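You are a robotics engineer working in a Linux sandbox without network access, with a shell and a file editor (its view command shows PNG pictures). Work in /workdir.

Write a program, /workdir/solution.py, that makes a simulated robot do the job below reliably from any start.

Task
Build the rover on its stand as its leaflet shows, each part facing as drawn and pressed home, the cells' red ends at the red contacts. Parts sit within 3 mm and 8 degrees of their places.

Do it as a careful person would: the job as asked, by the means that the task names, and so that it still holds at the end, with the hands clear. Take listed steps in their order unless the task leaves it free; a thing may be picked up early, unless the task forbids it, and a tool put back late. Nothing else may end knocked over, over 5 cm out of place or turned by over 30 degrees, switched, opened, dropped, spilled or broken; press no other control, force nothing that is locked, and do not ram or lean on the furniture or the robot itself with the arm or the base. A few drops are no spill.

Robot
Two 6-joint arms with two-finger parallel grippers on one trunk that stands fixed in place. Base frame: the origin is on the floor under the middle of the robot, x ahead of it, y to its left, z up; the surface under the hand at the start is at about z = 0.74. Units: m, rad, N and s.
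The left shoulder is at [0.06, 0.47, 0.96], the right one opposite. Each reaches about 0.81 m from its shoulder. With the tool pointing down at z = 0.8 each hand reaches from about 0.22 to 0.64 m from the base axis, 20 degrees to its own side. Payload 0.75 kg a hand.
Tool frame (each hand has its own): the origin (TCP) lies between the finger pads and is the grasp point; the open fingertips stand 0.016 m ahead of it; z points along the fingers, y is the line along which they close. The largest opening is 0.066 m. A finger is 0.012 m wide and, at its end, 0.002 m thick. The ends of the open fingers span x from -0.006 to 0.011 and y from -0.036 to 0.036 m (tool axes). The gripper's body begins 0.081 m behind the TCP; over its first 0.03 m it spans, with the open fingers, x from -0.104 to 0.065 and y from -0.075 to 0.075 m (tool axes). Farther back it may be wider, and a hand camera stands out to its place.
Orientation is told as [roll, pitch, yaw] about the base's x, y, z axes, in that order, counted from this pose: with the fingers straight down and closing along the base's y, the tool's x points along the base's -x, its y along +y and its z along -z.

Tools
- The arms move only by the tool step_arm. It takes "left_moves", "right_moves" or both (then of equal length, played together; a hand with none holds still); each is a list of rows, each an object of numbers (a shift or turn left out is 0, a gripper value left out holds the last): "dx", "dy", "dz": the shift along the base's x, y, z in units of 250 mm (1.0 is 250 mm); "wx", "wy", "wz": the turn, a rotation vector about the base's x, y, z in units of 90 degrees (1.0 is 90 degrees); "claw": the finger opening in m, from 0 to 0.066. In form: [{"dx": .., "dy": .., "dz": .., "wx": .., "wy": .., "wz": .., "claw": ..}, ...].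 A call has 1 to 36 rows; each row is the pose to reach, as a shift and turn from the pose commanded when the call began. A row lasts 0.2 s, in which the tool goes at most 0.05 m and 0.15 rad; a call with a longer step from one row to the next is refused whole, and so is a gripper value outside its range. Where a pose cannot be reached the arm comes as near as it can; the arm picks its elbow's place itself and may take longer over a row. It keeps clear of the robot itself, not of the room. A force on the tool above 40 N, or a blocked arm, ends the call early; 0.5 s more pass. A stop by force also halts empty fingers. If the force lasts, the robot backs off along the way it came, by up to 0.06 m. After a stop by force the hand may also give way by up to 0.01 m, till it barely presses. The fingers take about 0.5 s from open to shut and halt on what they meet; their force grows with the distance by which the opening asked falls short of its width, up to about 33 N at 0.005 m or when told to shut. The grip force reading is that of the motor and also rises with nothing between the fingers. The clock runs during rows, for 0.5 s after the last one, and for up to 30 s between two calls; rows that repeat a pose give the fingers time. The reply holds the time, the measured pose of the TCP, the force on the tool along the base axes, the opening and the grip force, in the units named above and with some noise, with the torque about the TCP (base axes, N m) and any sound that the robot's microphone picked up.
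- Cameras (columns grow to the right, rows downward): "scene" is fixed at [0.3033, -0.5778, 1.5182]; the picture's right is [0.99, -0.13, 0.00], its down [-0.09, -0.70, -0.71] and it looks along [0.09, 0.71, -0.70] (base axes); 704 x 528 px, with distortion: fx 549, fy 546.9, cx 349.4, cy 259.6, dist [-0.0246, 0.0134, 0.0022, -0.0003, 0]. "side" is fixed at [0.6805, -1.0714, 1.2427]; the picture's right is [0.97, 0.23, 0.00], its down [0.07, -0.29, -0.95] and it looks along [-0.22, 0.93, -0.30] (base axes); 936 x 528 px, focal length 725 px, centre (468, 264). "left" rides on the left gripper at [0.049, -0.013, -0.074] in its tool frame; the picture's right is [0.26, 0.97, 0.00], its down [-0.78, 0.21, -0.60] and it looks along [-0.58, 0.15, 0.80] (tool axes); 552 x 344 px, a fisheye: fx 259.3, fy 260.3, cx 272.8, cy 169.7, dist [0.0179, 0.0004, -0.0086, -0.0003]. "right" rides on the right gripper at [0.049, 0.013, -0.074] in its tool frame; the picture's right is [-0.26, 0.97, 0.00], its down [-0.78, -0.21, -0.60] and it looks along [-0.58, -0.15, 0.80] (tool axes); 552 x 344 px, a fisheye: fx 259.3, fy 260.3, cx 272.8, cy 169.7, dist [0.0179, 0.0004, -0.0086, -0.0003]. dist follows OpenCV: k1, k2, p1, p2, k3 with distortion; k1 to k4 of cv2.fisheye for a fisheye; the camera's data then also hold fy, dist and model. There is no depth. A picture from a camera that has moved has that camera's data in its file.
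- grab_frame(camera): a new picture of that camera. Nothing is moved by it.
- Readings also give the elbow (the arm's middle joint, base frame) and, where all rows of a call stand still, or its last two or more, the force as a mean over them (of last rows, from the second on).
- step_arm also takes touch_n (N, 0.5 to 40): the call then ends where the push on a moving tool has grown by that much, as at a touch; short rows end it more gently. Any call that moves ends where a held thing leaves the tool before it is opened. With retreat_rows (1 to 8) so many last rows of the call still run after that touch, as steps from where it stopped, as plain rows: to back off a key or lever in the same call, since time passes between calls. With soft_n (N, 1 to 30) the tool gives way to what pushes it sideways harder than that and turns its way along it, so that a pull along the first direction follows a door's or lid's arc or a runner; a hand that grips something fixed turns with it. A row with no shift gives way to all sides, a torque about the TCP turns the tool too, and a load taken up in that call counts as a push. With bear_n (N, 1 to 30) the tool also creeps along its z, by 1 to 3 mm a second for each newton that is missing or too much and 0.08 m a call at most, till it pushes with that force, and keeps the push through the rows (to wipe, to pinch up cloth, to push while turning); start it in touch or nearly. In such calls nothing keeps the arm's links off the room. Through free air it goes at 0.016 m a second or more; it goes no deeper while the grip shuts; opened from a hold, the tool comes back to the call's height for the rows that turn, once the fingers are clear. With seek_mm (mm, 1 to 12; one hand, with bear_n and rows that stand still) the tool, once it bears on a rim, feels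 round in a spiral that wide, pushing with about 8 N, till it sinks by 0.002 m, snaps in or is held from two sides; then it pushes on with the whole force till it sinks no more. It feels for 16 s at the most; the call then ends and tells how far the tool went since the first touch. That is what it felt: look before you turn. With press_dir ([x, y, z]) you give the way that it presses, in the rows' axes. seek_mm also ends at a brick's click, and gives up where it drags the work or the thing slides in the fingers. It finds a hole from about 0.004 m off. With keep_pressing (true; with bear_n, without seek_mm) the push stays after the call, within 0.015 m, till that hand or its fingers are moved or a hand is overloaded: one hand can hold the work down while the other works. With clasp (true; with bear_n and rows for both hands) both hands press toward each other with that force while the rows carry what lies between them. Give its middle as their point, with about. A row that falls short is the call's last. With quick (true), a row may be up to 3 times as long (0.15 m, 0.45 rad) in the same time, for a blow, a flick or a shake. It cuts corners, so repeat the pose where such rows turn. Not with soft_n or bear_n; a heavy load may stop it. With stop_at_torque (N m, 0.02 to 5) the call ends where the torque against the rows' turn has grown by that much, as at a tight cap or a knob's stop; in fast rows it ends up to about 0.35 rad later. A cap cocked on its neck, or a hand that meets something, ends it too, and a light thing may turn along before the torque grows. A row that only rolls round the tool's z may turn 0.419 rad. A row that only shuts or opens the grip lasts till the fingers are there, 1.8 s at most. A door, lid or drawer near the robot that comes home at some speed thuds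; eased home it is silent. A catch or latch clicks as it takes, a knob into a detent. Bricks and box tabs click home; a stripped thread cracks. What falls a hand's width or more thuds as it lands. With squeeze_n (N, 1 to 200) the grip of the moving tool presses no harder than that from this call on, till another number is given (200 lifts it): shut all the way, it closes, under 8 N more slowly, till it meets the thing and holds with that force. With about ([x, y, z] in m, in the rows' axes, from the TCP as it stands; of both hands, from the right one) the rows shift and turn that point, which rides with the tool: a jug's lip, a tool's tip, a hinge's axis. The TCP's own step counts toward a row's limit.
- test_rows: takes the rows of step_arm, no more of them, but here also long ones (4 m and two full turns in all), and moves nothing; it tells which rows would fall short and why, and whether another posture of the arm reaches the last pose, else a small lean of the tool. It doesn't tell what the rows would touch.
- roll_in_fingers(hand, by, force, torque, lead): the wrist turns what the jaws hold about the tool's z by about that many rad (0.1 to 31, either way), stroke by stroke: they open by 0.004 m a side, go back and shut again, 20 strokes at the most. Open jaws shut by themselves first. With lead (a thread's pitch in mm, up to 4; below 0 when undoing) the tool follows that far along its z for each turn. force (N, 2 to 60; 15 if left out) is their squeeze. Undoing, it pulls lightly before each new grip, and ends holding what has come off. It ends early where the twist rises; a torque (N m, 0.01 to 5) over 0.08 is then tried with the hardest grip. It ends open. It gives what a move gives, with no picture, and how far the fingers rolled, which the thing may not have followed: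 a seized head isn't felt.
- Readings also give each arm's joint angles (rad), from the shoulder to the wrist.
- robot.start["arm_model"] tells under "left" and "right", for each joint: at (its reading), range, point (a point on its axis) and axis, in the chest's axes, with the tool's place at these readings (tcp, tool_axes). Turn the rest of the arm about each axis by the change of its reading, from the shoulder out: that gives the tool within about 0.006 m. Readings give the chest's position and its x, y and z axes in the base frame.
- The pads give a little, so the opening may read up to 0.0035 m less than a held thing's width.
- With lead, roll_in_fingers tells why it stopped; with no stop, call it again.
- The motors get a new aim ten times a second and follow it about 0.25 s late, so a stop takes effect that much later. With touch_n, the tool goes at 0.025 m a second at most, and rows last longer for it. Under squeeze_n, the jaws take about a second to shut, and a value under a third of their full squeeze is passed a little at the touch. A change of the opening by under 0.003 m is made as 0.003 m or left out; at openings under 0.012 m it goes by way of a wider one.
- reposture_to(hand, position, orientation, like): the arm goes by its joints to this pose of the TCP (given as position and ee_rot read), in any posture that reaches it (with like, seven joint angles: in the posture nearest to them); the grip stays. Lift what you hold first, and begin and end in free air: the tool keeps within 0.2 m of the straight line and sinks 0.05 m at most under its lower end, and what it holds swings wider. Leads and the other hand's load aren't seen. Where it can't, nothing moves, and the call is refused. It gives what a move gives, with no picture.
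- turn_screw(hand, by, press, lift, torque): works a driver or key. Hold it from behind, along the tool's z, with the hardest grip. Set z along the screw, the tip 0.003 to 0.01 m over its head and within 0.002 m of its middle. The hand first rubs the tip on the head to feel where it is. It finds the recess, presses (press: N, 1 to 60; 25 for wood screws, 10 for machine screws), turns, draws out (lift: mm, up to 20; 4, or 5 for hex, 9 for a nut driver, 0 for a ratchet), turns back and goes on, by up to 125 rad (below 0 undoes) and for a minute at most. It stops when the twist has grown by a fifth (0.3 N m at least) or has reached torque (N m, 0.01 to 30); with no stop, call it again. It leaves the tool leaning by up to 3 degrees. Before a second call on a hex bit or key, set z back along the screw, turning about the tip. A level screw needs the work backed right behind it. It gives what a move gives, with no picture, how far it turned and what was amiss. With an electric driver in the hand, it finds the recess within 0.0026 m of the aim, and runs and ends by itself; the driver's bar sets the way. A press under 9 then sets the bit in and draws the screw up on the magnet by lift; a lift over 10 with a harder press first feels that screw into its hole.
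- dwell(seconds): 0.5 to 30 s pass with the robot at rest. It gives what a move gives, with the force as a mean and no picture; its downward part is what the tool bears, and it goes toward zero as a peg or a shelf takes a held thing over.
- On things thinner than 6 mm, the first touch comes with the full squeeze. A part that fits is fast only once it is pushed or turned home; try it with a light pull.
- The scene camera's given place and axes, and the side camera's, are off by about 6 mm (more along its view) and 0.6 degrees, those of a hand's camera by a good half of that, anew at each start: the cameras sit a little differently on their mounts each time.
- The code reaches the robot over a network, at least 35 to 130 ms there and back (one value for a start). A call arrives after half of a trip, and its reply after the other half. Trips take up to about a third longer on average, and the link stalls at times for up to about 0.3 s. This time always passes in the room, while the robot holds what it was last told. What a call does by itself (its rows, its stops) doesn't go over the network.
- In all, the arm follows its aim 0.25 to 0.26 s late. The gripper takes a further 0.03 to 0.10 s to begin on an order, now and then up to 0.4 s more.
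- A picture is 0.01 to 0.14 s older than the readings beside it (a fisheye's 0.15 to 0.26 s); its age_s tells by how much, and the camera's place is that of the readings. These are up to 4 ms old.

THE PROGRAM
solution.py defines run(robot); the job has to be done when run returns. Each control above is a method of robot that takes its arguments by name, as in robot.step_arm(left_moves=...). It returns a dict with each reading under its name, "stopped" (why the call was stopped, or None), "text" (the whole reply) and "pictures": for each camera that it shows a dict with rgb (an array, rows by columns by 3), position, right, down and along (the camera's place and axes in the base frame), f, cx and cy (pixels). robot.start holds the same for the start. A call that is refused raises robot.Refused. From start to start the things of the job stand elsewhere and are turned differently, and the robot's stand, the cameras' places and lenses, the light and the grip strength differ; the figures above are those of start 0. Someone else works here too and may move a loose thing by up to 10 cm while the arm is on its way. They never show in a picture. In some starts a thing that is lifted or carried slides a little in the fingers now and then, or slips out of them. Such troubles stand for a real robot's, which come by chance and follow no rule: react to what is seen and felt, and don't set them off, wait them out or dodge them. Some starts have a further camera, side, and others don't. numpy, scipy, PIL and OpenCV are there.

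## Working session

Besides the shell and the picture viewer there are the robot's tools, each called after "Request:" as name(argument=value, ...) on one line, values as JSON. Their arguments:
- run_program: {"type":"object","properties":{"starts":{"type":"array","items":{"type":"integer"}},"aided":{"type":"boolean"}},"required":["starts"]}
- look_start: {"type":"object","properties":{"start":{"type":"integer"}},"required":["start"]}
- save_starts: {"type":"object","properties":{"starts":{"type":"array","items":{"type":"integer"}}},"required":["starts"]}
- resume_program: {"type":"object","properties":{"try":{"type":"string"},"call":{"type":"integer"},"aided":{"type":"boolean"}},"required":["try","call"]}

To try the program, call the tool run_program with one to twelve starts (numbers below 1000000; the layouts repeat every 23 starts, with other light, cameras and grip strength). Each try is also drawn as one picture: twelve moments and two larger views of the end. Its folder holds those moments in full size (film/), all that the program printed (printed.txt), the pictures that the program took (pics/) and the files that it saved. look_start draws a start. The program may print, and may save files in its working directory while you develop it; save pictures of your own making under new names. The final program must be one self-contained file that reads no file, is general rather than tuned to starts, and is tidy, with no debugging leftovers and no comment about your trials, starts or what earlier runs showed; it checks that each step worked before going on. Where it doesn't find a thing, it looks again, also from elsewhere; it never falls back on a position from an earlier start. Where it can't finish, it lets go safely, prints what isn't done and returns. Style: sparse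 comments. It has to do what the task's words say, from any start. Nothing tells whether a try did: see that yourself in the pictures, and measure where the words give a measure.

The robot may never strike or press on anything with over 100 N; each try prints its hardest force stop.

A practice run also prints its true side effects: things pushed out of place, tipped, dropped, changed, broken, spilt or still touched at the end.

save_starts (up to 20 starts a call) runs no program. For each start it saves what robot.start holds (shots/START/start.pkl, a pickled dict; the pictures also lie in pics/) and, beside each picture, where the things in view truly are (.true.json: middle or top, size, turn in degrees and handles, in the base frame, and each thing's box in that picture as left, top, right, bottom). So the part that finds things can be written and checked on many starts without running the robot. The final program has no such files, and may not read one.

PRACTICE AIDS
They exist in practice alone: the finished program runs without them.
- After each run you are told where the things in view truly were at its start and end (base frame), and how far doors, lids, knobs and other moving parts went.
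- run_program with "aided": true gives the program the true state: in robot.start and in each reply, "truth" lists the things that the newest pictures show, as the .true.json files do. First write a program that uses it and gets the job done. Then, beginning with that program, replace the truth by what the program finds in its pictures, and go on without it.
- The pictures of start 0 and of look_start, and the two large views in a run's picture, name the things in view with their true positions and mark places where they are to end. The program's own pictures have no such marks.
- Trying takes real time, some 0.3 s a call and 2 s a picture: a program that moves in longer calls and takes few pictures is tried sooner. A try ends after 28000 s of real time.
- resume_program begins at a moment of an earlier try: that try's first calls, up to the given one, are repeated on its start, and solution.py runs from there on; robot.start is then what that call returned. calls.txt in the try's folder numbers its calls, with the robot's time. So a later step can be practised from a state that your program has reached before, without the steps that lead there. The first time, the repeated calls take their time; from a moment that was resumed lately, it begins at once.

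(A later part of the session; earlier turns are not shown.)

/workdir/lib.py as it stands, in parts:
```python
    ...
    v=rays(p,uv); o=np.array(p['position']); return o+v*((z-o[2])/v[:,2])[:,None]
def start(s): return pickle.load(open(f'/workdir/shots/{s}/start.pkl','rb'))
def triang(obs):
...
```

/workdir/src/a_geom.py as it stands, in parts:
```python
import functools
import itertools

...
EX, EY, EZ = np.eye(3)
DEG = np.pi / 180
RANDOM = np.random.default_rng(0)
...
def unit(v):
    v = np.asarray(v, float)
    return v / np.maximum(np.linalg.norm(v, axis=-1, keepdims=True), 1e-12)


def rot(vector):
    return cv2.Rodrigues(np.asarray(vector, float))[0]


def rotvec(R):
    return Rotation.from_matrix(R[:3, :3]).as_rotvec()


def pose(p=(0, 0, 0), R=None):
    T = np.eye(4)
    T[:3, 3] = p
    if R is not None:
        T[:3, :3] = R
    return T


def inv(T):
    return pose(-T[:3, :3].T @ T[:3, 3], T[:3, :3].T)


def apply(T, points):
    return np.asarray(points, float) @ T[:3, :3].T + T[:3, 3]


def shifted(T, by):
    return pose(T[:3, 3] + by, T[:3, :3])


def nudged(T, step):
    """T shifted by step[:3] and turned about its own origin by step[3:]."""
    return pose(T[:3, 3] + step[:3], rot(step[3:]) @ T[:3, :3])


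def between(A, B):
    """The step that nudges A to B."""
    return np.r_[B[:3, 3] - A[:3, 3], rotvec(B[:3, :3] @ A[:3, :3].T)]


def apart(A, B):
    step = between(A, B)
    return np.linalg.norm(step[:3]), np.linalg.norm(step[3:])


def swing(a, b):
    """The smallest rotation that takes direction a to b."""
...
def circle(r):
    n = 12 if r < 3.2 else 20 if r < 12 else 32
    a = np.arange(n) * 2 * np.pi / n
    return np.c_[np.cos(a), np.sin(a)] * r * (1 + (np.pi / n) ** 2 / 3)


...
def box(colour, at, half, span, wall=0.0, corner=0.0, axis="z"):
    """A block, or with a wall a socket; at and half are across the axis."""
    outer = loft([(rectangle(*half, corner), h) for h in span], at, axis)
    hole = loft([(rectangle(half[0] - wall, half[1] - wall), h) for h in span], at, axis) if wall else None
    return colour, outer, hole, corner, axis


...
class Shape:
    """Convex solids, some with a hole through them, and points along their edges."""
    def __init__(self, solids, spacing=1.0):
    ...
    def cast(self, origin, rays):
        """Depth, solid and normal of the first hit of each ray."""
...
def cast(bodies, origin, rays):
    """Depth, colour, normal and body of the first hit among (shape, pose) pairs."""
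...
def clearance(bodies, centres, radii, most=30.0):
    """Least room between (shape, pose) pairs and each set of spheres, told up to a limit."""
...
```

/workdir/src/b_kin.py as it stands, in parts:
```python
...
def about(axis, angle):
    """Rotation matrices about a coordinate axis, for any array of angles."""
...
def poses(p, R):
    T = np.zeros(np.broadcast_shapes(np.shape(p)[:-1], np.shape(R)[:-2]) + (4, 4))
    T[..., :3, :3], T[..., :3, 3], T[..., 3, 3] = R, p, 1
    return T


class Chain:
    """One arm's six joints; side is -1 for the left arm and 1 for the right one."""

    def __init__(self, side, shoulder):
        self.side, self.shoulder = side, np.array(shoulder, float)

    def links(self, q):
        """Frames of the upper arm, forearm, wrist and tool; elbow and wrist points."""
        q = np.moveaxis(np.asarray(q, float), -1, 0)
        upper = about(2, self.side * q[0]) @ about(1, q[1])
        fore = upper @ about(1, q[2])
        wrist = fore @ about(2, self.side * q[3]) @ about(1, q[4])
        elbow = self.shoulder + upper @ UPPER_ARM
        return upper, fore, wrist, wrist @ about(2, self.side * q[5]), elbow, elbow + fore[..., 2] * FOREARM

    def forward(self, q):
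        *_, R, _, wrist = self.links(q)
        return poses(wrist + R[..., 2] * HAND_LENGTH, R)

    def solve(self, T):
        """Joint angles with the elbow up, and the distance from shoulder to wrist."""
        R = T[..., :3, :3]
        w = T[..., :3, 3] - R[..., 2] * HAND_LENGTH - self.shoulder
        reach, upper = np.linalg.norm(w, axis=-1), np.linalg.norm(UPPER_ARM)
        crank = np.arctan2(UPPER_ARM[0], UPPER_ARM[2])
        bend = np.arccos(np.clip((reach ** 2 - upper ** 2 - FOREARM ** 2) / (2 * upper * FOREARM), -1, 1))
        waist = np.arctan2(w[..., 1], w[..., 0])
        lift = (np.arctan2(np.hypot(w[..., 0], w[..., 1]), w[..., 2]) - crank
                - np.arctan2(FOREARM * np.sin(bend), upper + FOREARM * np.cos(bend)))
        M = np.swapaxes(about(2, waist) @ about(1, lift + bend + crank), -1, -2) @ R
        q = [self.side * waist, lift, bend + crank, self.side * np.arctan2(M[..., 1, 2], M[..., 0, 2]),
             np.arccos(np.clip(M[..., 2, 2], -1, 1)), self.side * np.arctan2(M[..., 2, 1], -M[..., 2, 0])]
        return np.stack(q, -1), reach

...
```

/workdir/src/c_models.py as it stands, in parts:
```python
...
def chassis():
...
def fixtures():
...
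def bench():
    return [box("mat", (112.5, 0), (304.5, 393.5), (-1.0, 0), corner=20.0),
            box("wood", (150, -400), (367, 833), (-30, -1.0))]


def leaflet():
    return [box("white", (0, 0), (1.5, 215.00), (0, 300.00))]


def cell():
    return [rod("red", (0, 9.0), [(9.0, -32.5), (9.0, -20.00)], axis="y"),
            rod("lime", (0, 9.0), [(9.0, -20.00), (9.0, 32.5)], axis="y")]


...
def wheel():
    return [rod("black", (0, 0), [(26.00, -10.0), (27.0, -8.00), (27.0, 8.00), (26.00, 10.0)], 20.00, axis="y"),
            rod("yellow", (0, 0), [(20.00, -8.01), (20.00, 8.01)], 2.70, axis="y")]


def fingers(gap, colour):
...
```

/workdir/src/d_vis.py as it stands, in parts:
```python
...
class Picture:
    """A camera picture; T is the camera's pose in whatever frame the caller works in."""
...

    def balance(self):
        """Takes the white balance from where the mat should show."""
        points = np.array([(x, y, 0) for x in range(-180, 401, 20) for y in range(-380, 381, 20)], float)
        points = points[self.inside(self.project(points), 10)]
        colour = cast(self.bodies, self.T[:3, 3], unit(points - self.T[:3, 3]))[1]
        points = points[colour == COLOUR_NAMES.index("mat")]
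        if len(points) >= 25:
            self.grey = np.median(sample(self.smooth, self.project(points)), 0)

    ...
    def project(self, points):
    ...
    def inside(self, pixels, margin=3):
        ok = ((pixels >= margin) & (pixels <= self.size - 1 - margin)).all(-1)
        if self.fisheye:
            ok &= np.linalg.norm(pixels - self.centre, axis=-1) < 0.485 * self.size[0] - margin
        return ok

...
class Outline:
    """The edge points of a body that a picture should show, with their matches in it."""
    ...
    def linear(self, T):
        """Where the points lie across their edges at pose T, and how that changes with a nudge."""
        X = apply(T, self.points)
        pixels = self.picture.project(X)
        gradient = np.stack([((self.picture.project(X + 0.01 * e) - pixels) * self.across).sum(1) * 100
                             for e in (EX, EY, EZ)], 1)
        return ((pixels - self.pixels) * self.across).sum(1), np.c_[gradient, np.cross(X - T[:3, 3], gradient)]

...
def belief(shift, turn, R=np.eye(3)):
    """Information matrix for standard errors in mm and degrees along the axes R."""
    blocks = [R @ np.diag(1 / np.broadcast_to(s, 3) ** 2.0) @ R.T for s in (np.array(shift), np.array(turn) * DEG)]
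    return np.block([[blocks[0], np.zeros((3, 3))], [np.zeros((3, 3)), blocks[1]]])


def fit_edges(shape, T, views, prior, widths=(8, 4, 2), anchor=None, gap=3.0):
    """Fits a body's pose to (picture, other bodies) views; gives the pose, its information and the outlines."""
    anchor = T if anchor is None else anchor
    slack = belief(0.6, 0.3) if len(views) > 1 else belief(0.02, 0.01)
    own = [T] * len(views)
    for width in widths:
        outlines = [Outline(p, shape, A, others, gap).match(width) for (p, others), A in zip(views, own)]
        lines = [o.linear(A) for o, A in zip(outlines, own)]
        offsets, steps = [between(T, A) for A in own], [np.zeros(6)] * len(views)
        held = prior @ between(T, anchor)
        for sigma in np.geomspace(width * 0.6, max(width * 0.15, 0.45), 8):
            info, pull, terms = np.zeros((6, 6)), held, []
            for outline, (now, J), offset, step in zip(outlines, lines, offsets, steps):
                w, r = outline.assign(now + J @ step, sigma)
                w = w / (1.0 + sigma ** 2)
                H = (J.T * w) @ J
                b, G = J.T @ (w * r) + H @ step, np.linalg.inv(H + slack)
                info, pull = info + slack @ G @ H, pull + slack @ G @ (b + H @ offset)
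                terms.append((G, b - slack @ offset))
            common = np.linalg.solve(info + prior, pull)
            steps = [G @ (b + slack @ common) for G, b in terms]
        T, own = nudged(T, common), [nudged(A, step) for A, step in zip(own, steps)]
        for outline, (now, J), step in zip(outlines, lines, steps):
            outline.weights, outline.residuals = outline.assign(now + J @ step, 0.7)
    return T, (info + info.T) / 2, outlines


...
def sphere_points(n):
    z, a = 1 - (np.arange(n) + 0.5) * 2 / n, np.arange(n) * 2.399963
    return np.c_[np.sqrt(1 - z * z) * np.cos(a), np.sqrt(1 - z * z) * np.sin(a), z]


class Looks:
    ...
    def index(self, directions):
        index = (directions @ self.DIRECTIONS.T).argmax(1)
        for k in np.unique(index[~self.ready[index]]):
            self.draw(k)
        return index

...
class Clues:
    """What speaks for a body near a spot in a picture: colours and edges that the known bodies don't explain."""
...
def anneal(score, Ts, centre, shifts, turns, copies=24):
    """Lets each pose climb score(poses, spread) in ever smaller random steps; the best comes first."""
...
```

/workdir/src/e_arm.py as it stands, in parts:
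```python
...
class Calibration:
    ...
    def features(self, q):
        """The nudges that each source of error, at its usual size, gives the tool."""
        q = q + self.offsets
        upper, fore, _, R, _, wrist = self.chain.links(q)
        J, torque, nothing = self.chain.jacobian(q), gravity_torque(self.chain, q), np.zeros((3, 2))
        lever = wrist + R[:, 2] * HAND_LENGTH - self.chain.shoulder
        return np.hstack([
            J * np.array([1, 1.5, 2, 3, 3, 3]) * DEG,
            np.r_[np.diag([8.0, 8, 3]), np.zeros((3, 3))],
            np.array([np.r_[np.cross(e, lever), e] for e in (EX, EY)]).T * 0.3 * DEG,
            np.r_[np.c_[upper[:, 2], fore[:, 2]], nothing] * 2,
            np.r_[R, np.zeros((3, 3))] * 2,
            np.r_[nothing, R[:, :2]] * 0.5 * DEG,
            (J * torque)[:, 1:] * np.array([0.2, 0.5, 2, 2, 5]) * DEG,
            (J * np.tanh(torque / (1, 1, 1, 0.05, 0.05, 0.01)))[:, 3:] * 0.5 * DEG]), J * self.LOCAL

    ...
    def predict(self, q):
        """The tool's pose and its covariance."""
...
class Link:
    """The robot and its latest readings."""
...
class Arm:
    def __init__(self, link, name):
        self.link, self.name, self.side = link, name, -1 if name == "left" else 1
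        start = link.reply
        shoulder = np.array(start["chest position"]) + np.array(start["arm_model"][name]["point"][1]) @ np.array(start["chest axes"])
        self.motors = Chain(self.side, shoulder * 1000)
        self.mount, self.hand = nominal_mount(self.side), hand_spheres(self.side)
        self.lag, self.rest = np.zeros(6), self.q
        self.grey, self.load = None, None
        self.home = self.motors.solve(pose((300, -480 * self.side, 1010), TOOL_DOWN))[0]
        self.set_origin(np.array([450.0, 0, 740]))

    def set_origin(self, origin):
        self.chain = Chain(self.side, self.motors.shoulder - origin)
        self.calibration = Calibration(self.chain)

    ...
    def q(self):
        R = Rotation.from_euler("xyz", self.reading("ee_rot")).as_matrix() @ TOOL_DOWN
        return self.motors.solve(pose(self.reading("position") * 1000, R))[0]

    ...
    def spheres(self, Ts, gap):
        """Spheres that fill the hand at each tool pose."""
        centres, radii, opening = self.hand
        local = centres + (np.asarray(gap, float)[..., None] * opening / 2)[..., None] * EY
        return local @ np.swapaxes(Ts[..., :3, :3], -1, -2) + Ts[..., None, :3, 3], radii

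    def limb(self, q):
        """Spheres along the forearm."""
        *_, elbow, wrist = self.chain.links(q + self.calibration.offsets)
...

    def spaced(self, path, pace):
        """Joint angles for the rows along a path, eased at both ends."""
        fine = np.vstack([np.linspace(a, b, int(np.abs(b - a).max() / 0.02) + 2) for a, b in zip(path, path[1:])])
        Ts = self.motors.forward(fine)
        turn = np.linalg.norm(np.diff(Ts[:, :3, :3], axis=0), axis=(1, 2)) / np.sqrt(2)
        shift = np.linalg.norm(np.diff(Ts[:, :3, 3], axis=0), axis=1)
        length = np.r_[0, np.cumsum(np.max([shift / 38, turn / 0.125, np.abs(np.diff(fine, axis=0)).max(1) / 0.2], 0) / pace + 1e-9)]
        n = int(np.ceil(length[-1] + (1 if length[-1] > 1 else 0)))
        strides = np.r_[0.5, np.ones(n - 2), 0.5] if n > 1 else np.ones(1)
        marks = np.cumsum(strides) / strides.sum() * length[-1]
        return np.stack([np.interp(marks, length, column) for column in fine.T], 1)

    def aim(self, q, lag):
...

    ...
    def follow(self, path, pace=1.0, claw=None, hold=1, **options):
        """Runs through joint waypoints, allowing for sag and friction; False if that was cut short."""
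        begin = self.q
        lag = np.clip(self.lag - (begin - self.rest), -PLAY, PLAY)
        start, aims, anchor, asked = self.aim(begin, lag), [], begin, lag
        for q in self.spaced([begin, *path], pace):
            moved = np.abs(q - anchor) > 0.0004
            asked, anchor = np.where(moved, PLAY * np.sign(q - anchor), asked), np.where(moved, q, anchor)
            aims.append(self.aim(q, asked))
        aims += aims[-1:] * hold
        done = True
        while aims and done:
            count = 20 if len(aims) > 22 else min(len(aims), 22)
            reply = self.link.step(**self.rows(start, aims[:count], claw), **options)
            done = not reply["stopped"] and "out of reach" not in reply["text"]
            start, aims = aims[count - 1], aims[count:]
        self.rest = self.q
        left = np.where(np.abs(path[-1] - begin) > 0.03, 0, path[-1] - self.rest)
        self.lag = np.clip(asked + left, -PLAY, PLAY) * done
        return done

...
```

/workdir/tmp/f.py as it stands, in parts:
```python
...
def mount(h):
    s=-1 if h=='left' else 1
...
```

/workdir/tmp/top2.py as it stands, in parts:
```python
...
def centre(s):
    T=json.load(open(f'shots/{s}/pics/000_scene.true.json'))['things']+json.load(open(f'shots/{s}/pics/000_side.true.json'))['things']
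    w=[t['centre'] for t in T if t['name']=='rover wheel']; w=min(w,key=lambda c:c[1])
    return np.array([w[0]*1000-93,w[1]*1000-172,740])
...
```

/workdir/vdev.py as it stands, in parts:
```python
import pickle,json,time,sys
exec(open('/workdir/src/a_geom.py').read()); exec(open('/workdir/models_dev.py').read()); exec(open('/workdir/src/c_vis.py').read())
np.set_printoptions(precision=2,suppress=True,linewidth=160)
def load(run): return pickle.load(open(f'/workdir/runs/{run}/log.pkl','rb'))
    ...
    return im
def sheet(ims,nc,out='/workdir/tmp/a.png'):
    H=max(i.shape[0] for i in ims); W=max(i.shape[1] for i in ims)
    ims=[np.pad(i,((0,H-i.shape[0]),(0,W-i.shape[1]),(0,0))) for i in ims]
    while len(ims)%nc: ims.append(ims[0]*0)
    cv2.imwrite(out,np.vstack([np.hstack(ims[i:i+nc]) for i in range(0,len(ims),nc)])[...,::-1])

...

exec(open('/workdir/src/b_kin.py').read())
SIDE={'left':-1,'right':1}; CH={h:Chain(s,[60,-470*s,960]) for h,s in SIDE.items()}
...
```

```bash
cd /workdir && python - <<'E'
s=open('/workdir/src/e_arm.py').read()
s=s.replace('''            aims.append(self.aim(q, asked))
        aims += aims[-1:] * hold
''','''            aim, before = self.aim(q, asked), aims[-1] if aims else start
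            if (np.array(apart(before, aim)) > (49, 0.147)).any():
                aims.append(nudged(before, between(before, aim) / 2))
            aims.append(aim)
        aims += aims[-1:] * hold
''')
s=s.replace("shift / 38, turn / 0.125","shift / 45, turn / 0.14")
s=s.replace("np.diag([8.0, 8, 3])","np.diag([12.0, 12, 3])")
s=s.replace('''        self.set_origin(np.array([450.0, 0, 740]))

    def set_origin(self, origin):
        self.chain = Chain(self.side, self.motors.shoulder - origin)
''','''        self.set_origin(pose())

    def set_origin(self, T):
        self.chain = Chain(self.side, apply(inv(T), self.motors.shoulder), -rotvec(T)[2])
''')
open('/workdir/src/e_arm.py','w').write(s)
s=open('/workdir/src/b_kin.py').read()
s=s.replace('''    def __init__(self, side, shoulder):
        self.side, self.shoulder = side, np.array(shoulder, float)''','''    def __init__(self, side, shoulder, heading=0.0):
        self.side, self.shoulder, self.heading = side, np.array(shoulder, float), heading''')
s=s.replace("about(2, self.side * q[0]) @","about(2, self.side * q[0] + self.heading) @").replace("q = [self.side * waist,","q = [self.side * (waist - self.heading),")
open('/workdir/src/b_kin.py','w').write(s)
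s=open('/workdir/src/d_vis.py').read()
s=s.replace('''    def balance(self):
        """Takes the white balance from where the mat should show."""
''','''    def posed(self, T, bodies):
        """The same picture with its camera's pose and the bodies known to be in it."""
        other = copy.copy(self)
        other.__dict__.pop("backdrop", None)
        other.T, other.bodies = T, bodies
        other.balance()
        return other

    def balance(self):
        """Takes the white balance from where the mat should show."""
''')
open('/workdir/src/d_vis.py','w').write(s)
s=open('/workdir/src/a_geom.py').read()
s=s.replace("import functools\n","import copy\nimport functools\n")
open('/workdir/src/a_geom.py','w').write(s)
E
cat > build.py <<'E'
import sys,glob
def source(): return ''.join(open(f).read() for f in sorted(glob.glob('/workdir/src/*.py')))
if __name__=='__main__':
    s=source()
    for f in sys.argv[1:]: s+='\n\n'+open(f).read()
    open('/workdir/solution.py','w').write(s); compile(s,'solution.py','exec'); print(len(s.split('\n')),'lines')
E
cat > V.py <<'E'
import pickle,json,time,sys,glob,os,re
for _f in sorted(glob.glob('/workdir/src/*.py')): exec(compile(open(_f).read(),_f,'exec'))
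np.set_printoptions(precision=2,suppress=True,linewidth=170)
def start(s): return pickle.load(open(f'/workdir/shots/{s}/start.pkl','rb'))
def gam(rgb,g=.65): return (255*(rgb/255.)**g).astype(np.uint8)
def overlay(p,outlines,sc=3,box=None,g=.65):
    im=cv2.resize(gam(p.rgb,g),None,fx=sc,fy=sc,interpolation=cv2.INTER_CUBIC)
    for o in outlines:
        w=getattr(o,'weights',np.ones(len(o.pixels)))
        for (u,v),a in zip(o.pixels,w): cv2.circle(im,(int(((u+.5)*sc-.5)*16),int(((v+.5)*sc-.5)*16)),13,(0,255,0) if a>.4 else (255,0,255),-1,cv2.LINE_AA,4)
    if box is not None: im=im[max(0,int(box[1]*sc)):int(box[3]*sc),max(0,int(box[0]*sc)):int(box[2]*sc)]
    return im
def around(p,shape,T,size=300,outl=None,pad=1.15,text='',draw=True):
    X=apply(T,shape.middle); c=p.project(X)[0]; r=pad*shape.radius*p.focal[0]/np.linalg.norm(X-p.T[:3,3])+4; k=size/(2*r)
    M=np.array([[k,0,size/2-k*c[0]],[0,k,size/2-k*c[1]]]); im=cv2.warpAffine(gam(p.rgb),M,(size,size),flags=cv2.INTER_CUBIC)
    if draw:
        o=outl or Outline(p,shape,T,[b for b in p.bodies if b[0] is not shape or apart(b[1],T)[0]>8],max(1.5,5/k)); w=getattr(o,'weights',np.ones(len(o.pixels)))
        for uv,a in zip(o.pixels@M[:,:2].T+M[:,2],w): cv2.circle(im,tuple((uv*16).astype(int)),13,(0,255,0) if a>.4 else (255,0,255),-1,cv2.LINE_AA,4)
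    if text: cv2.putText(im,text,(3,14),0,.45,(0,0,0),3); cv2.putText(im,text,(3,14),0,.45,(255,255,0),1)
    return im
def sheet(ims,nc,out='/workdir/tmp/a.png'):
    H=max(i.shape[0] for i in ims); W=max(i.shape[1] for i in ims)
    ims=[np.pad(i,((0,H-i.shape[0]),(0,W-i.shape[1]),(0,0))) for i in ims]
    while len(ims)%nc: ims.append(ims[0]*0)
    cv2.imwrite(out,np.vstack([np.hstack(ims[i:i+nc]) for i in range(0,len(ims),nc)])[...,::-1])
def truth0(s):
    T={}
    for f in glob.glob(f'/workdir/shots/{s%23}/pics/000_*.true.json'):
        for t in json.load(open(f))['things']: T[(t['name'],tuple(t['centre']))]=t
    return list(T.values())
def centre(s):
    w=min([t['centre'] for t in truth0(s) if t['name']=='rover wheel'],key=lambda c:c[1])
    return np.array([w[0]*1000-93,w[1]*1000-172,740])
def ang(step): return np.array(step)*[1,1,1,57.3,57.3,57.3]
E
cat > src/f_bench.py <<'E'


# ---------------------------------------------------------------- the bench

class Trouble(Exception):
    """A step didn't work."""


CHASSIS, FIXTURES, BENCH = Shape(chassis()), Shape(fixtures(), 2), Shape(bench(), 20)
LEAFLET = Shape(leaflet(), 5)
STATION = [(CHASSIS, pose()), (FIXTURES, pose()), (BENCH, pose())]
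looks_of = functools.cache(Looks)


@functools.cache
def finger_shape(gap, colour="blind"):
    return Shape(fingers(gap, colour), 1 if colour == "black" else 10)


def supporter(shape, clues, edge_share=1.0):
    """A function that scores poses of a shape by the mean support of several pictures."""
    def score(Ts, spread):
        total = 0
        for clue in clues:
            faces, edges = clue.scores(looks_of(shape), Ts, spread)
            total = total + faces + edge_share * edges
        return total / len(clues)
    return score


def find_station(picture):
    """The station's pose in the base frame, and the picture posed in the station's."""
    picture = picture.posed(shifted(picture.T, (-450, 0, -740)), [(BENCH, pose())])
    score = supporter(CHASSIS, [Clues(picture, np.zeros(3), 600)])
    Ts = np.array([pose((x, y, 0), rot(EZ * yaw * DEG)) for x in range(-120, 121, 15)
                   for y in range(-300, 301, 15) for yaw in (-15, 0, 15)])
    Ts = Ts[np.argsort(-score(Ts, 16))[:6]]
    Ts, scores = anneal(score, Ts, CHASSIS.middle, np.outer([12, 8, 5, 3, 2], (1, 1, 0.3)), np.outer([6, 4, 2, 1, 1], EZ))
    T, _, (outline,) = fit_edges(CHASSIS, Ts[0], [(picture, [])], belief(10, (0.6, 0.6, 3)), (4, 3, 2), gap=2)
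    if scores[0] < 0.1 or outline.weights.mean() < 0.15:
        raise Trouble("the chassis isn't in sight")
    eye, seen = picture.T[:3, 3], apply(T, 57 * EZ)
    seen = eye + (seen - eye) * (eye[2] - 57) / (eye[2] - seen[2])
    return pose(seen + (450, 0, 683), rot(EZ * rotvec(T)[2])), picture.posed(inv(T) @ picture.T, STATION), scores[0], outline
E
cat > tmp/t3.py <<'E'
exec(open('/workdir/V.py').read())
out={}
for s in range(26):
    t=time.time()
    try: T,p,sc,o=find_station(Picture(start(s)['pictures']['scene']))
    except Trouble: print(s,'fail'); continue
    print(s,T[:3,3]-centre(s),'%.1f sc %.2f w %.2f t %.1f'%(rotvec(T)[2]/DEG,sc,o.weights.mean(),time.time()-t),p.grey); out[s]=p.T
pickle.dump(out,open('tmp/scene_T.pkl','wb'))
E
python tmp/t3.py
```

```text
0 [-0.78  6.19  0.  ] -0.2 sc 1.80 w 0.37 t 0.6 [120.86 123.35 120.88]
1 [ 6.79 14.27  0.  ] 0.5 sc 2.03 w 0.47 t 0.5 [103.01 101.48 101.31]
2 [  2.34 -13.56   0.  ] 0.4 sc 1.70 w 0.41 t 0.5 [101.09 102.61 102.48]
3 [-6.58 -3.09  0.  ] -0.5 sc 1.94 w 0.41 t 0.5 [144.41 144.48 147.75]
4 [1.75 5.77 0.  ] -0.0 sc 1.31 w 0.52 t 0.4 [154.   153.68 156.45]
5 [2.9  4.96 0.  ] -0.2 sc 2.38 w 0.42 t 0.5 [146.81 150.11 155.05]
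6 [ 5.72 -1.58  0.  ] -0.5 sc 1.28 w 0.48 t 0.4 [159.09 159.16 161.47]
7 [11.95  9.98  0.  ] -0.0 sc 2.12 w 0.38 t 0.5 [129.7  131.03 126.04]
8 [ 1.33 -7.35  0.  ] 0.2 sc 1.22 w 0.42 t 0.4 [119.35 113.06 108.55]
9 [-7.09  9.1   0.  ] 0.6 sc 1.82 w 0.39 t 0.4 [112.94 118.09 121.82]
10 [ 5.39 11.68  0.  ] -0.5 sc 2.07 w 0.42 t 0.5 [161.32 156.78 163.96]
11 [2.57 1.89 0.  ] 0.6 sc 1.68 w 0.43 t 0.5 [148.18 144.03 140.1 ]
12 [ -0.3  -19.14   0.  ] 0.0 sc 2.10 w 0.39 t 0.4 [150.43 150.25 147.36]
13 [ 2.64 -6.12  0.  ] 0.0 sc 1.70 w 0.40 t 0.4 [159.24 158.58 155.75]
14 [-4.56 23.39  0.  ] 0.2 sc 1.88 w 0.37 t 0.4 [113.96 115.74 116.19]
15 [  5.28 -19.54  -0.  ] -0.5 sc 1.58 w 0.46 t 0.5 [124.81 130.06 134.02]
16 [3.87 6.39 0.  ] 0.2 sc 1.89 w 0.44 t 0.4 [159.4  153.51 143.5 ]
17 [-1.37  6.7   0.  ] 0.1 sc 2.16 w 0.45 t 0.4 [126.3  125.07 123.61]
18 [-6.92  5.55  0.  ] 0.5 sc 2.19 w 0.41 t 0.4 [148.3  151.89 157.15]
19 [-10.02  10.64   0.  ] -0.3 sc 1.09 w 0.44 t 0.4 [119.24 122.   126.26]
20 [ 3.66 25.15  0.  ] -0.1 sc 1.92 w 0.42 t 0.4 [140.37 133.31 130.49]
21 [-7.16 -0.75  0.  ] -0.1 sc 1.92 w 0.38 t 0.5 [107.16 110.59 111.02]
22 [11.1   1.29  0.  ] -0.3 sc 1.74 w 0.38 t 0.4 [135.68 128.68 127.75]
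23 [  7.03 -12.76   0.  ] -0.5 sc 1.97 w 0.39 t 0.4 [125.54 115.06 113.04]
24 [ 7.88 -6.67  0.  ] 0.4 sc 1.45 w 0.44 t 0.4 [116.35 111.67 112.48]
25 [-4.43  2.49  0.  ] 0.5 sc 2.11 w 0.40 t 0.4 [156.37 159.24 153.22]
```

```bash
cd /workdir && cat > tmp/t4.py <<'E'
exec(open('/workdir/V.py').read())
Ts=pickle.load(open('tmp/scene_T.pkl','rb')); ims=[]
for s in (0,7,13,21):
    p=Picture(start(s)['pictures']['scene']); im=p.rgb.copy()
    for u in range(0,704,50): cv2.line(im,(u,0),(u,6),(0,255,255)); cv2.putText(im,str(u),(u-10,18),0,.35,(0,255,255))
    for v in range(0,528,50): cv2.line(im,(0,v),(6,v),(0,255,255)); cv2.putText(im,str(v),(8,v+4),0,.35,(0,255,255))
    ims.append(im)
sheet(ims,2)
E
python tmp/t4.py
```

```text
(no output)
```

View /workdir/tmp/a.png

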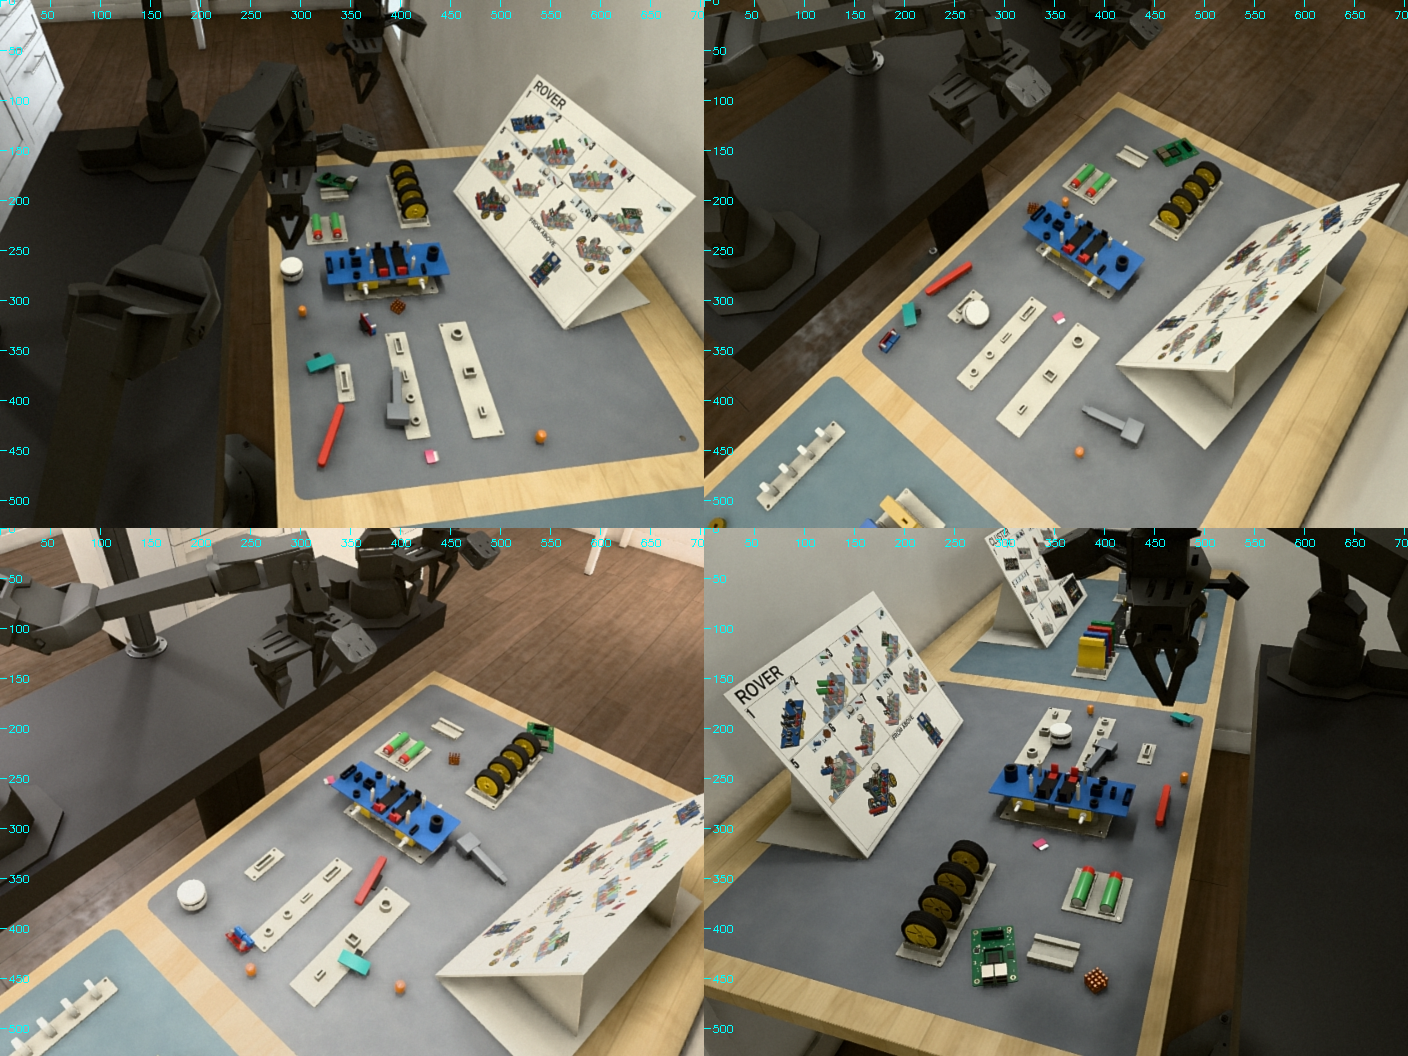

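```bash
cd /workdir && cat > tmp/t5.py <<'E'
exec(open('/workdir/V.py').read())
from scipy.optimize import least_squares
Ts=pickle.load(open('tmp/scene_T.pkl','rb'))
obs={0:dict(bl=(453,191),br=(565,329),tl=(537,75),tr=(695,196),rr=(650,301)),7:dict(br=(412,365),tr=(524,372),tl=(695,184),rr=(502,448)),21:dict(br=(259,192),bl=(163,329),tr=(169,63),tl=(20,165),rl=(52,315))}
for s,o in obs.items():
    p=Picture(start(s)['pictures']['scene']); p.T=Ts[s]
    def f(x):
        T=pose((x[0],x[1],0),rot(EZ*x[2])); W,H,a,D=x[3:]
        P=dict(bl=(0,W,0),br=(0,-W,0),tl=(H*np.sin(a),W,H*np.cos(a)),tr=(H*np.sin(a),-W,H*np.cos(a)),rl=(D,W,0),rr=(D,-W,0))
        return np.concatenate([p.project(apply(T,P[k]))[0]-v for k,v in o.items()])
    r=least_squares(f,[230,100,0,215,300,.5,150]); print(s,r.x*[1,1,57.3,1,1,57.3,1],np.abs(r.fun).max())
E
python tmp/t5.py
```

```text
0 [252.91  58.95  12.84 212.53 300.05  30.58 189.97] 0.4866726365939371
7 [207.01  76.3   -8.1  214.49 296.12  30.73 192.21] 0.13757591157707338
21 [269.35 -29.53   4.27 213.11 302.34  29.58 190.27] 2.0458920270011163
```

```bash
cd /workdir && python - <<'E'
s=open('/workdir/src/c_models.py').read()
s=s.replace('''def leaflet():
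    return [box("white", (0, 0), (1.5, 215.00), (0, 300.00))]
''','''def leaflet():
    return [box("white", (0, 0), (1.5, 213.5), (0, 299.0))]


def leaflet_foot():
    return [box("white", (95.5, 0), (95.5, 213.5), (0, 2.0))]
''')
open('/workdir/src/c_models.py','w').write(s)
s=open('/workdir/src/f_bench.py').read()
s=s.replace("LEAFLET = Shape(leaflet(), 5)\n","LEAFLET, LEAFLET_FOOT, LEAFLET_LEAN = Shape(leaflet(), 5), Shape(leaflet_foot(), 10), pose(R=rot(30.5 * DEG * EY))\n")
s=s.replace(", picture.posed(inv(T) @ picture.T, STATION), scores[0], outline",", picture.posed(inv(T) @ picture.T, STATION)")
s+='''

class Bench:
    """The two arms and what is known of the things around them."""

    def __init__(self, robot, parts):
        self.link = Link(robot)
        self.arms = [Arm(self.link, name) for name in ("left", "right")]
        self.parts, self.scene_camera, self.margin = parts, None, 45
        self.easel = [(LEAFLET, pose((170, y, 0)) @ LEAFLET_LEAN) for y in (-200, 200)]

    def other(self, arm):
        return self.arms[1 - self.arms.index(arm)]

    def bodies(self, *but):
        return STATION + self.easel + [(part.shape, part.T) for part in self.parts
                                       if part.T is not None and not part.holder and part not in but]

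    def hands(self, *but):
        """The fingers and what they hold, as bodies."""
        found = []
        for arm in self.arms:
            tool = arm.tool
            found.append((finger_shape(round(arm.gap) or -2), tool))
            if arm.load and arm.load not in but:
                found.append((arm.load.shape, tool @ arm.load.grip))
        return found

    # ------------------------------------------------------------ moving

    def bulk(self, arm, q, gap=None):
        """Spheres that fill an arm's hand, forearm and load at many joint readings."""
        Ts = arm.chain.forward(q + arm.calibration.offsets)
        error = between(arm.chain.forward(q[0] + arm.calibration.offsets), arm.calibration.predict(q[0])[0])
        Ts[:, :3, 3] += error[:3]
        groups = [arm.spheres(Ts, arm.gap if gap is None else gap), arm.limb(q)]
        if arm.load:
            points = apply(arm.load.grip, arm.load.skin)
            groups.append((points @ Ts[:, :3, :3].transpose(0, 2, 1) + Ts[:, None, :3, 3], np.ones(len(points))))
        return np.concatenate([c for c, _ in groups], 1), np.concatenate([r for _, r in groups])

    def room(self, arm, q, gap=None):
        """Clearance from the bench, the things on it and the other arm."""
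        centres, radii = self.bulk(arm, q, gap)
        other = self.other(arm)
        theirs, sizes = self.bulk(other, other.q[None])
        return np.minimum(clearance(self.bodies(), centres, radii, self.margin + 5), sphere_gap(centres, radii, theirs[0], sizes))

    def route(self, arm, goal, gap=None):
        """Joint waypoints that keep clear of everything, or None."""
        begin = arm.q
        ends = [self.room(arm, q[None], gap)[0] for q in (begin, goal)]
        lifts = [np.array([0, -a, b, 0, 0, 0]) for a, b in ((0, 0), (0.12, 0.04), (0.25, 0.15), (0.45, 0.4))]
        routes = [[begin, begin + a, goal + b, goal] for a in lifts for b in lifts]
        routes.sort(key=lambda r: np.abs(np.diff(r, axis=0)).sum())
        for _ in range(120):
            a, b = (lifts[RANDOM.integers(4)] + RANDOM.normal(size=6) * (0.1, 0.05, 0.15, 0.1, 0.15, 0) for _ in "ab")
            middle = (begin + goal) / 2
            middle[:3] += RANDOM.random() * (arm.home[:3] - middle[:3]) + lifts[RANDOM.integers(4)][:3]
            routes.append([begin, begin + a * RANDOM.random(), middle, goal + b * RANDOM.random(), goal])
        best, fallback = -self.margin, None
        for route in routes:
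            q = np.vstack([np.linspace(a, b, int((np.abs(b - a) * (40, 40, 30, 15, 15, 8)).max()) + 2) for a, b in zip(route, route[1:])])
            inner = np.array(route[1:-1])
            if (inner[:, 4] < min(0.2, begin[4])).any() or (inner[:, 2] < min(0.5, begin[2])).any() or (
                    np.abs(inner - JOINT_RANGE.mean(1)) > np.ptp(JOINT_RANGE, axis=1) / 2).any():
                continue
            way = np.r_[0, np.cumsum(np.linalg.norm(np.diff(arm.chain.forward(q)[:, :3, 3], axis=0), axis=1))]
            room = self.room(arm, q, gap)
            short = (room - np.minimum(self.margin, np.minimum(ends[0] + 0.2 * way, ends[1] + 0.2 * (way[-1] - way)) - 2)).min()
            if short >= 0:
                return route[1:]
            if short > best and room.min() >= min(6, min(ends) - 1):
                best, fallback = short, route[1:]
        return fallback

    def travel(self, arm, goal, claw=None, pace=1.0):
        route = self.route(arm, goal, None if claw is None else max(claw, arm.gap))
        if route is None:
            raise Trouble("no free way for the arm")
        if not arm.follow(route, pace, claw):
            raise Trouble("the arm was stopped on its way")

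    def park(self, arm):
        if np.abs(arm.q - arm.home)[:3].max() > 0.15:
            self.travel(arm, np.r_[arm.home[:3], 0, arm.home[4], np.clip(arm.q[5], -1.5, 1.5)])

    # ------------------------------------------------------------ seeing

    def viewpoints(self, arm, target, distance, elevation=60, unlike=(), but=()):
        """Joint readings from which the hand's camera has a spot in view, with their costs, best first."""
        directions = sphere_points(260)
        directions = directions[directions[:, 2] > 0.25]
        hidden = cast(self.bodies(*but), target, directions)[0] < distance
        cost = 2 * np.abs(np.arcsin(directions[:, 2]) - elevation * DEG) + 6 * hidden
        for eye in unlike:
            cost += 4 * np.maximum(1 - np.arccos(np.clip(directions @ unit(eye - target), -1, 1)) / (50 * DEG), 0)
        sight = swing((-0.27, -0.07 * arm.side, 1), EZ)
        R = np.array([swing(EZ, -d) for d in directions])[:, None] @ about(2, np.arange(16) * np.pi / 8) @ sight
        found = []
        for stretch in (1, 1.25, 1.6):
            Ts = poses((target + directions * distance * stretch)[:, None] - R @ arm.mount[:3, 3], R)
            q, strain = arm.strain(Ts)
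            total = cost[:, None] + strain + 5 * (stretch - 1) + 0.5 * np.abs(q - arm.q).max(-1)
            found.append(np.c_[total.ravel(), q.reshape(-1, 6)])
        found = np.vstack(found)
        found = found[np.argsort(found[:, 0])[:min(400, np.isfinite(found[:, 0]).sum())]]
        if len(found):
            found = found[self.room(arm, found[:, 1:], None if arm.load else 66) > 0.7 * self.margin]
        return found[:, 1:], found[:, 0]

    def go_to_view(self, arm, target, distance, **wishes):
        for q in self.viewpoints(arm, np.array(target, float), distance, **wishes)[0][:12:3]:
            route = self.route(arm, q, None if arm.load else 66)
            if route and arm.follow(route, claw=None if arm.load else 66):
                return
        raise Trouble("no place to look from")

    def posed(self, arm, picture, q):
        tool = arm.calibration.predict(q)[0]
        if arm.grey is not None:
            picture.grey = arm.grey
        picture = picture.posed(tool @ arm.mount, self.bodies() + self.hands())
        arm.grey = picture.grey
        return picture

    def look(self, arm):
        """A picture from a hand; where it shows the chassis, it also teaches the arm where it is."""
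        picture, q = self.link.picture(arm.name), arm.q
        self.sight_chassis(arm, self.posed(arm, picture, q), q)
        return self.posed(arm, picture, q)

    def sight_chassis(self, arm, picture, q):
        tool, covariance = arm.calibration.predict(q)
        if np.linalg.norm(picture.T[:3, 3] - CHASSIS.middle) > 450:
            return False
        lever = np.eye(6)
        lever[:3, 3:] = np.cross(np.eye(3), -tool[:3, 3]).T
        covariance = lever @ covariance @ lever.T
        doubt, T = np.sqrt(np.trace(covariance[:3, :3])), pose()
        others = [body for body in picture.bodies if body[0] is not CHASSIS]
        if doubt > 6:
            score = supporter(CHASSIS, [Clues(picture.posed(picture.T, [(BENCH, pose())]), CHASSIS.middle, 200)])
            Ts = np.array([nudged(T, step) for step in RANDOM.multivariate_normal(np.zeros(6), 1.5 * covariance, 600)])
            Ts = Ts[np.argsort(-score(Ts, 16))[:6]]
            T = anneal(score, Ts, CHASSIS.middle, (10, 8, 6, 4, 3, 2, 2, 1), (4, 3, 3, 2, 2, 1.5, 1, 1), 40)[0][0]
        widths = (8, 5, 3, 2) if doubt > 2.5 else (4, 2)
        T, info, (outline,) = fit_edges(CHASSIS, T, [(picture, others)], np.linalg.inv(2 * covariance), widths, pose(), 4)
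        if outline.weights.sum() < 60 or outline.weights.mean() < 0.25:
            return False
        arm.calibration.add(q, inv(T) @ tool, lever.T @ (info / 4) @ lever)
        return True

    def overview(self):
        return self.link.picture("scene").posed(self.scene_camera, self.bodies() + self.hands())

    # ------------------------------------------------------------ getting ready

    def set_up(self):
        """Finds the station and the easel and calibrates both arms; gives the pictures taken."""
        for arm in self.arms:
            arm.follow([arm.home], claw=66)
        origin, scene = find_station(self.link.picture("scene"))
        self.scene_camera = scene.T
        for arm in self.arms:
            arm.set_origin(origin)
        pictures = [scene]
        for arm in self.arms:
            pictures += self.calibrate(arm)
            self.park(arm)
        self.find_easel(pictures)
        self.margin = 20
        return pictures

    def calibrate(self, arm):
        shots = []
        for x, distance, elevation in ((0, 250, 60), (-40, 220, 45), (30, 220, 60), (-30, 210, 75)):
            self.go_to_view(arm, (x, 0, 95), distance - 35, elevation=elevation, unlike=[p.T[:3, 3] for p, _ in shots])
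            shots.append((self.posed(arm, self.link.picture(arm.name), arm.q), arm.q))
        self.fit_mount(arm, [picture for picture, _ in shots])
        waiting = shots
        for _ in range(2):
            waiting = [(picture, q) for picture, q in waiting if not self.sight_chassis(arm, self.posed(arm, picture, q), q)]
        if len(waiting) > 2:
            raise Trouble(f"the {arm.name} hand can't make out the chassis")
        return [self.posed(arm, picture, q) for picture, q in shots]

    @staticmethod
    def fit_mount(arm, pictures):
        """Finds how the camera sits on the hand from the outline of the fingers."""
        views = [(picture.posed(arm.mount, []), []) for picture in pictures]
        T = fit_edges(finger_shape(66, "black"), pose(), views, belief(3, 0.3), (30, 16, 8, 4, 2), gap=4, slack=(0.02, 0.01), rim=True)[0]
        arm.mount = inv(T) @ arm.mount

    def find_easel(self, pictures):
        score = supporter(LEAFLET, [Clues(picture.posed(picture.T, STATION), np.array([300.0, 0, 130]), 700) for picture in pictures])
        Ts = np.array([pose((x, y, 0), rot(EZ * yaw * DEG)) @ LEAFLET_LEAN for x in range(150, 351, 20)
                       for y in range(-250, 251, 25) for yaw in (-20, -10, 0, 10, 20)])
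        Ts = Ts[np.argsort(-score(Ts, 30))[:4]]
        T = anneal(score, Ts, np.zeros(3), np.outer([20, 12, 8, 5, 3], (1, 1, 0)), np.outer([6, 4, 2, 1, 1], EZ))[0][0]
        self.easel = [(LEAFLET, T), (LEAFLET_FOOT, T @ inv(LEAFLET_LEAN))]
'''
open('/workdir/src/f_bench.py','w').write(s)
s=open('/workdir/src/d_vis.py').read()
s=s.replace('''anchor=None, gap=3.0):
    """Fits a body's pose to (picture, other bodies) views; gives the pose, its information and the outlines."""
    anchor = T if anchor is None else anchor
    slack = belief(0.6, 0.3) if len(views) > 1 else belief(0.02, 0.01)
''','''anchor=None, gap=3.0, slack=(0.6, 0.3), rim=False):
    """Fits a body's pose to (picture, other bodies) views; gives the pose, its information and the outlines.

    slack is how far the views may disagree, in mm and degrees; with rim only clear silhouette edges count."""
    anchor = T if anchor is None else anchor
    slack = belief(*slack) if len(views) > 1 else belief(0.02, 0.01)
''')
s=s.replace('''        lines = [o.linear(A) for o, A in zip(outlines, own)]
''','''        for o in outlines if rim else ():
            o.scores *= (o.sides[:, :1] != o.sides[:, 1:]) * (o.scores > 0.3)
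        lines = [o.linear(A) for o, A in zip(outlines, own)]
''')
s=s.replace('''        points = points[self.inside(self.project(points), 10)]
''','''        points = points[self.inside(self.project(points), 10)]
''')
open('/workdir/src/d_vis.py','w').write(s)
s=open('/workdir/src/a_geom.py').read()
s+='''

def sphere_gap(centres, radii, others, sizes):
    """Least room between each set of spheres and one other set."""
    room = np.empty(len(centres))
    for k in range(0, len(centres), 100):
        a = centres[k:k + 100]
        squares = (a * a).sum(2)[..., None] - 2 * a @ others.T + (others * others).sum(1)
        room[k:k + 100] = ((np.sqrt(np.abs(squares)) - sizes).min(2) - radii).min(1)
    return room
'''
open('/workdir/src/a_geom.py','w').write(s)
E
cat > src/g_parts.py <<'E'


# ---------------------------------------------------------------- parts

class Part:
    def __init__(self, name, solids):
        self.name, self.shape = name, Shape(solids, 0.7)
        self.skin = self.shape.points[np.argsort(self.shape.lot)[:70]]
        self.T = self.holder = self.grip = None
E
cat > t_data.py <<'E'
import pickle, time
LOG = []
_pic = Link.picture
def run(robot):
    t0 = time.process_time()
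    parts = [Part("cell", cell()) for _ in range(2)] + [Part("wheel", wheel()) for _ in range(4)]
    for k, p in enumerate(parts):
        p.T = pose((-114.8 + 40 * k, 160.9, 4)) if k < 2 else pose((93.5, 172 + 46 * (k - 2), 31))
    b = Bench(robot, parts)
    T0 = robot.start["truth"]
    def picture(self, camera):
        r = self.robot.grab_frame(camera=camera)
        LOG.append(dict(cam=camera, data=r["pictures"][camera], truth=r.get("truth"), q=[a.q for a in b.arms], gap=[a.gap for a in b.arms], tag=TAG[0]))
        return Picture(r["pictures"][camera])
    Link.picture = picture
    TAG = ["setup"]
    try:
        b.set_up()
        print("setup t", b.link.reply["t"], "cpu %.1f" % (time.process_time() - t0), [len(a.calibration.sightings) for a in b.arms], b.easel[0][1][:3, 3].round())
        eyes = []
        TAG[0] = "survey"
        for arm, spots in zip(b.arms, ([(130, 130), (100, 330), (-100, 280)], [(-90, -150), (150, -130), (150, -330), (-70, -330)])):
            for x, y in spots:
                b.go_to_view(arm, (x, y, 10), 290, elevation=75)
                b.look(arm)
            b.park(arm)
        b.overview()
        things = {}
        for e in LOG:
            for t in e["truth"] or []:
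                things[t["name"], tuple(t["centre"])] = t
        w = min([t["centre"] for t in things.values() if t["name"] == "rover wheel"], key=lambda c: c[1])
        c = np.array([w[0] * 1000 - 93, w[1] * 1000 - 172, 740])
        todo = [(t["name"], np.array(t["centre"]) * 1000 - c) for t in things.values() if "wheel" not in t["name"] and "cell" not in t["name"]]
        todo += [("cells", np.array([-95., 161, 24])), ("wheels", np.array([93., 195, 60])), ("chassis", np.array([0., 30, 95])), ("chassis", np.array([0., -30, 95]))]
        todo.sort(key=lambda t: t[1][1])
        last = None
        for name, X in todo:
            costs = [np.min(b.viewpoints(a, X, 140)[1], initial=99) for a in b.arms]
            arm = b.arms[int(np.argmin(costs))]
            if name == "chassis": arm = b.arms[int(X[1] < 0)]
            if last and last is not arm: b.park(last)
            last = arm; eyes = []; TAG[0] = (name, X)
            for el in (65, 45, 50):
                try:
                    b.go_to_view(arm, X, 170 if name[-4:] in ("mast", "uter", "mper") else 135, elevation=el, unlike=eyes)
                    eyes.append(b.look(arm).T[:3, 3])
                except Trouble as e: print(name, e)
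        print("end t", b.link.reply["t"], "cpu %.1f" % (time.process_time() - t0), [len(a.calibration.sightings) for a in b.arms])
    finally:
        pickle.dump(dict(log=LOG, start={k: v for k, v in robot.start.items() if k != "pictures"}, easel=b.easel[0][1], scene=b.scene_camera,
                         arms=[dict(mount=a.mount, shoulder=a.chain.shoulder, heading=a.chain.heading, sightings=a.calibration.sightings) for a in b.arms]), open("log.pkl", "wb"))
E
python build.py t_data.py
cat > tmp/fake.py <<'E'
exec(open('/workdir/V.py').read())
class Fake:
    def __init__(s,n):
        s.start=start(n); s.last=dict(s.start); s.n=0
    def step_arm(s,**k):
        r=dict(s.last); r['stopped']=None; r['text']=''
        for h in ('left','right'):
            if h+'_moves' in k:
                rows=k[h+'_moves']; assert len(rows)<=36; T0=pose(np.array(r[h+'_position'])*1000,Rotation.from_euler('xyz',r[h+'_ee_rot']).as_matrix()@TOOL_DOWN); P=T0
                for w in rows:
                    T=nudged(T0,np.array([w[a] for a in ('dx','dy','dz','wx','wy','wz')])*[250,250,250,np.pi/2,np.pi/2,np.pi/2]); a=apart(P,T); assert a[0]<50 and a[1]<.15,a; P=T
                r[h+'_position']=T[:3,3]/1000; r[h+'_ee_rot']=Rotation.from_matrix(T[:3,:3]@TOOL_DOWN).as_euler('xyz'); print(h,len(rows),T[:3,3].round())
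        s.last=r; return r
    def grab_frame(s,camera): return s.start
if __name__=='__main__':
    b=Bench(Fake(int(sys.argv[1])),[]); t=time.time()
    try: b.set_up()
    except Trouble as e: print(e)
    print(time.time()-t)
E
python tmp/fake.py 6
```

```text
1376 lines
left 12 [ 300.  481. 1003.]
right 9 [ 301. -480. 1007.]
left 17 [428. -85. 943.]
left 13 [ 332. -131.  928.]
left 20 [423. -92. 906.]
left 7 [467. -79. 871.]
left 22 [390. -78. 839.]
the left hand can't make out the chassis
3.925778865814209
```

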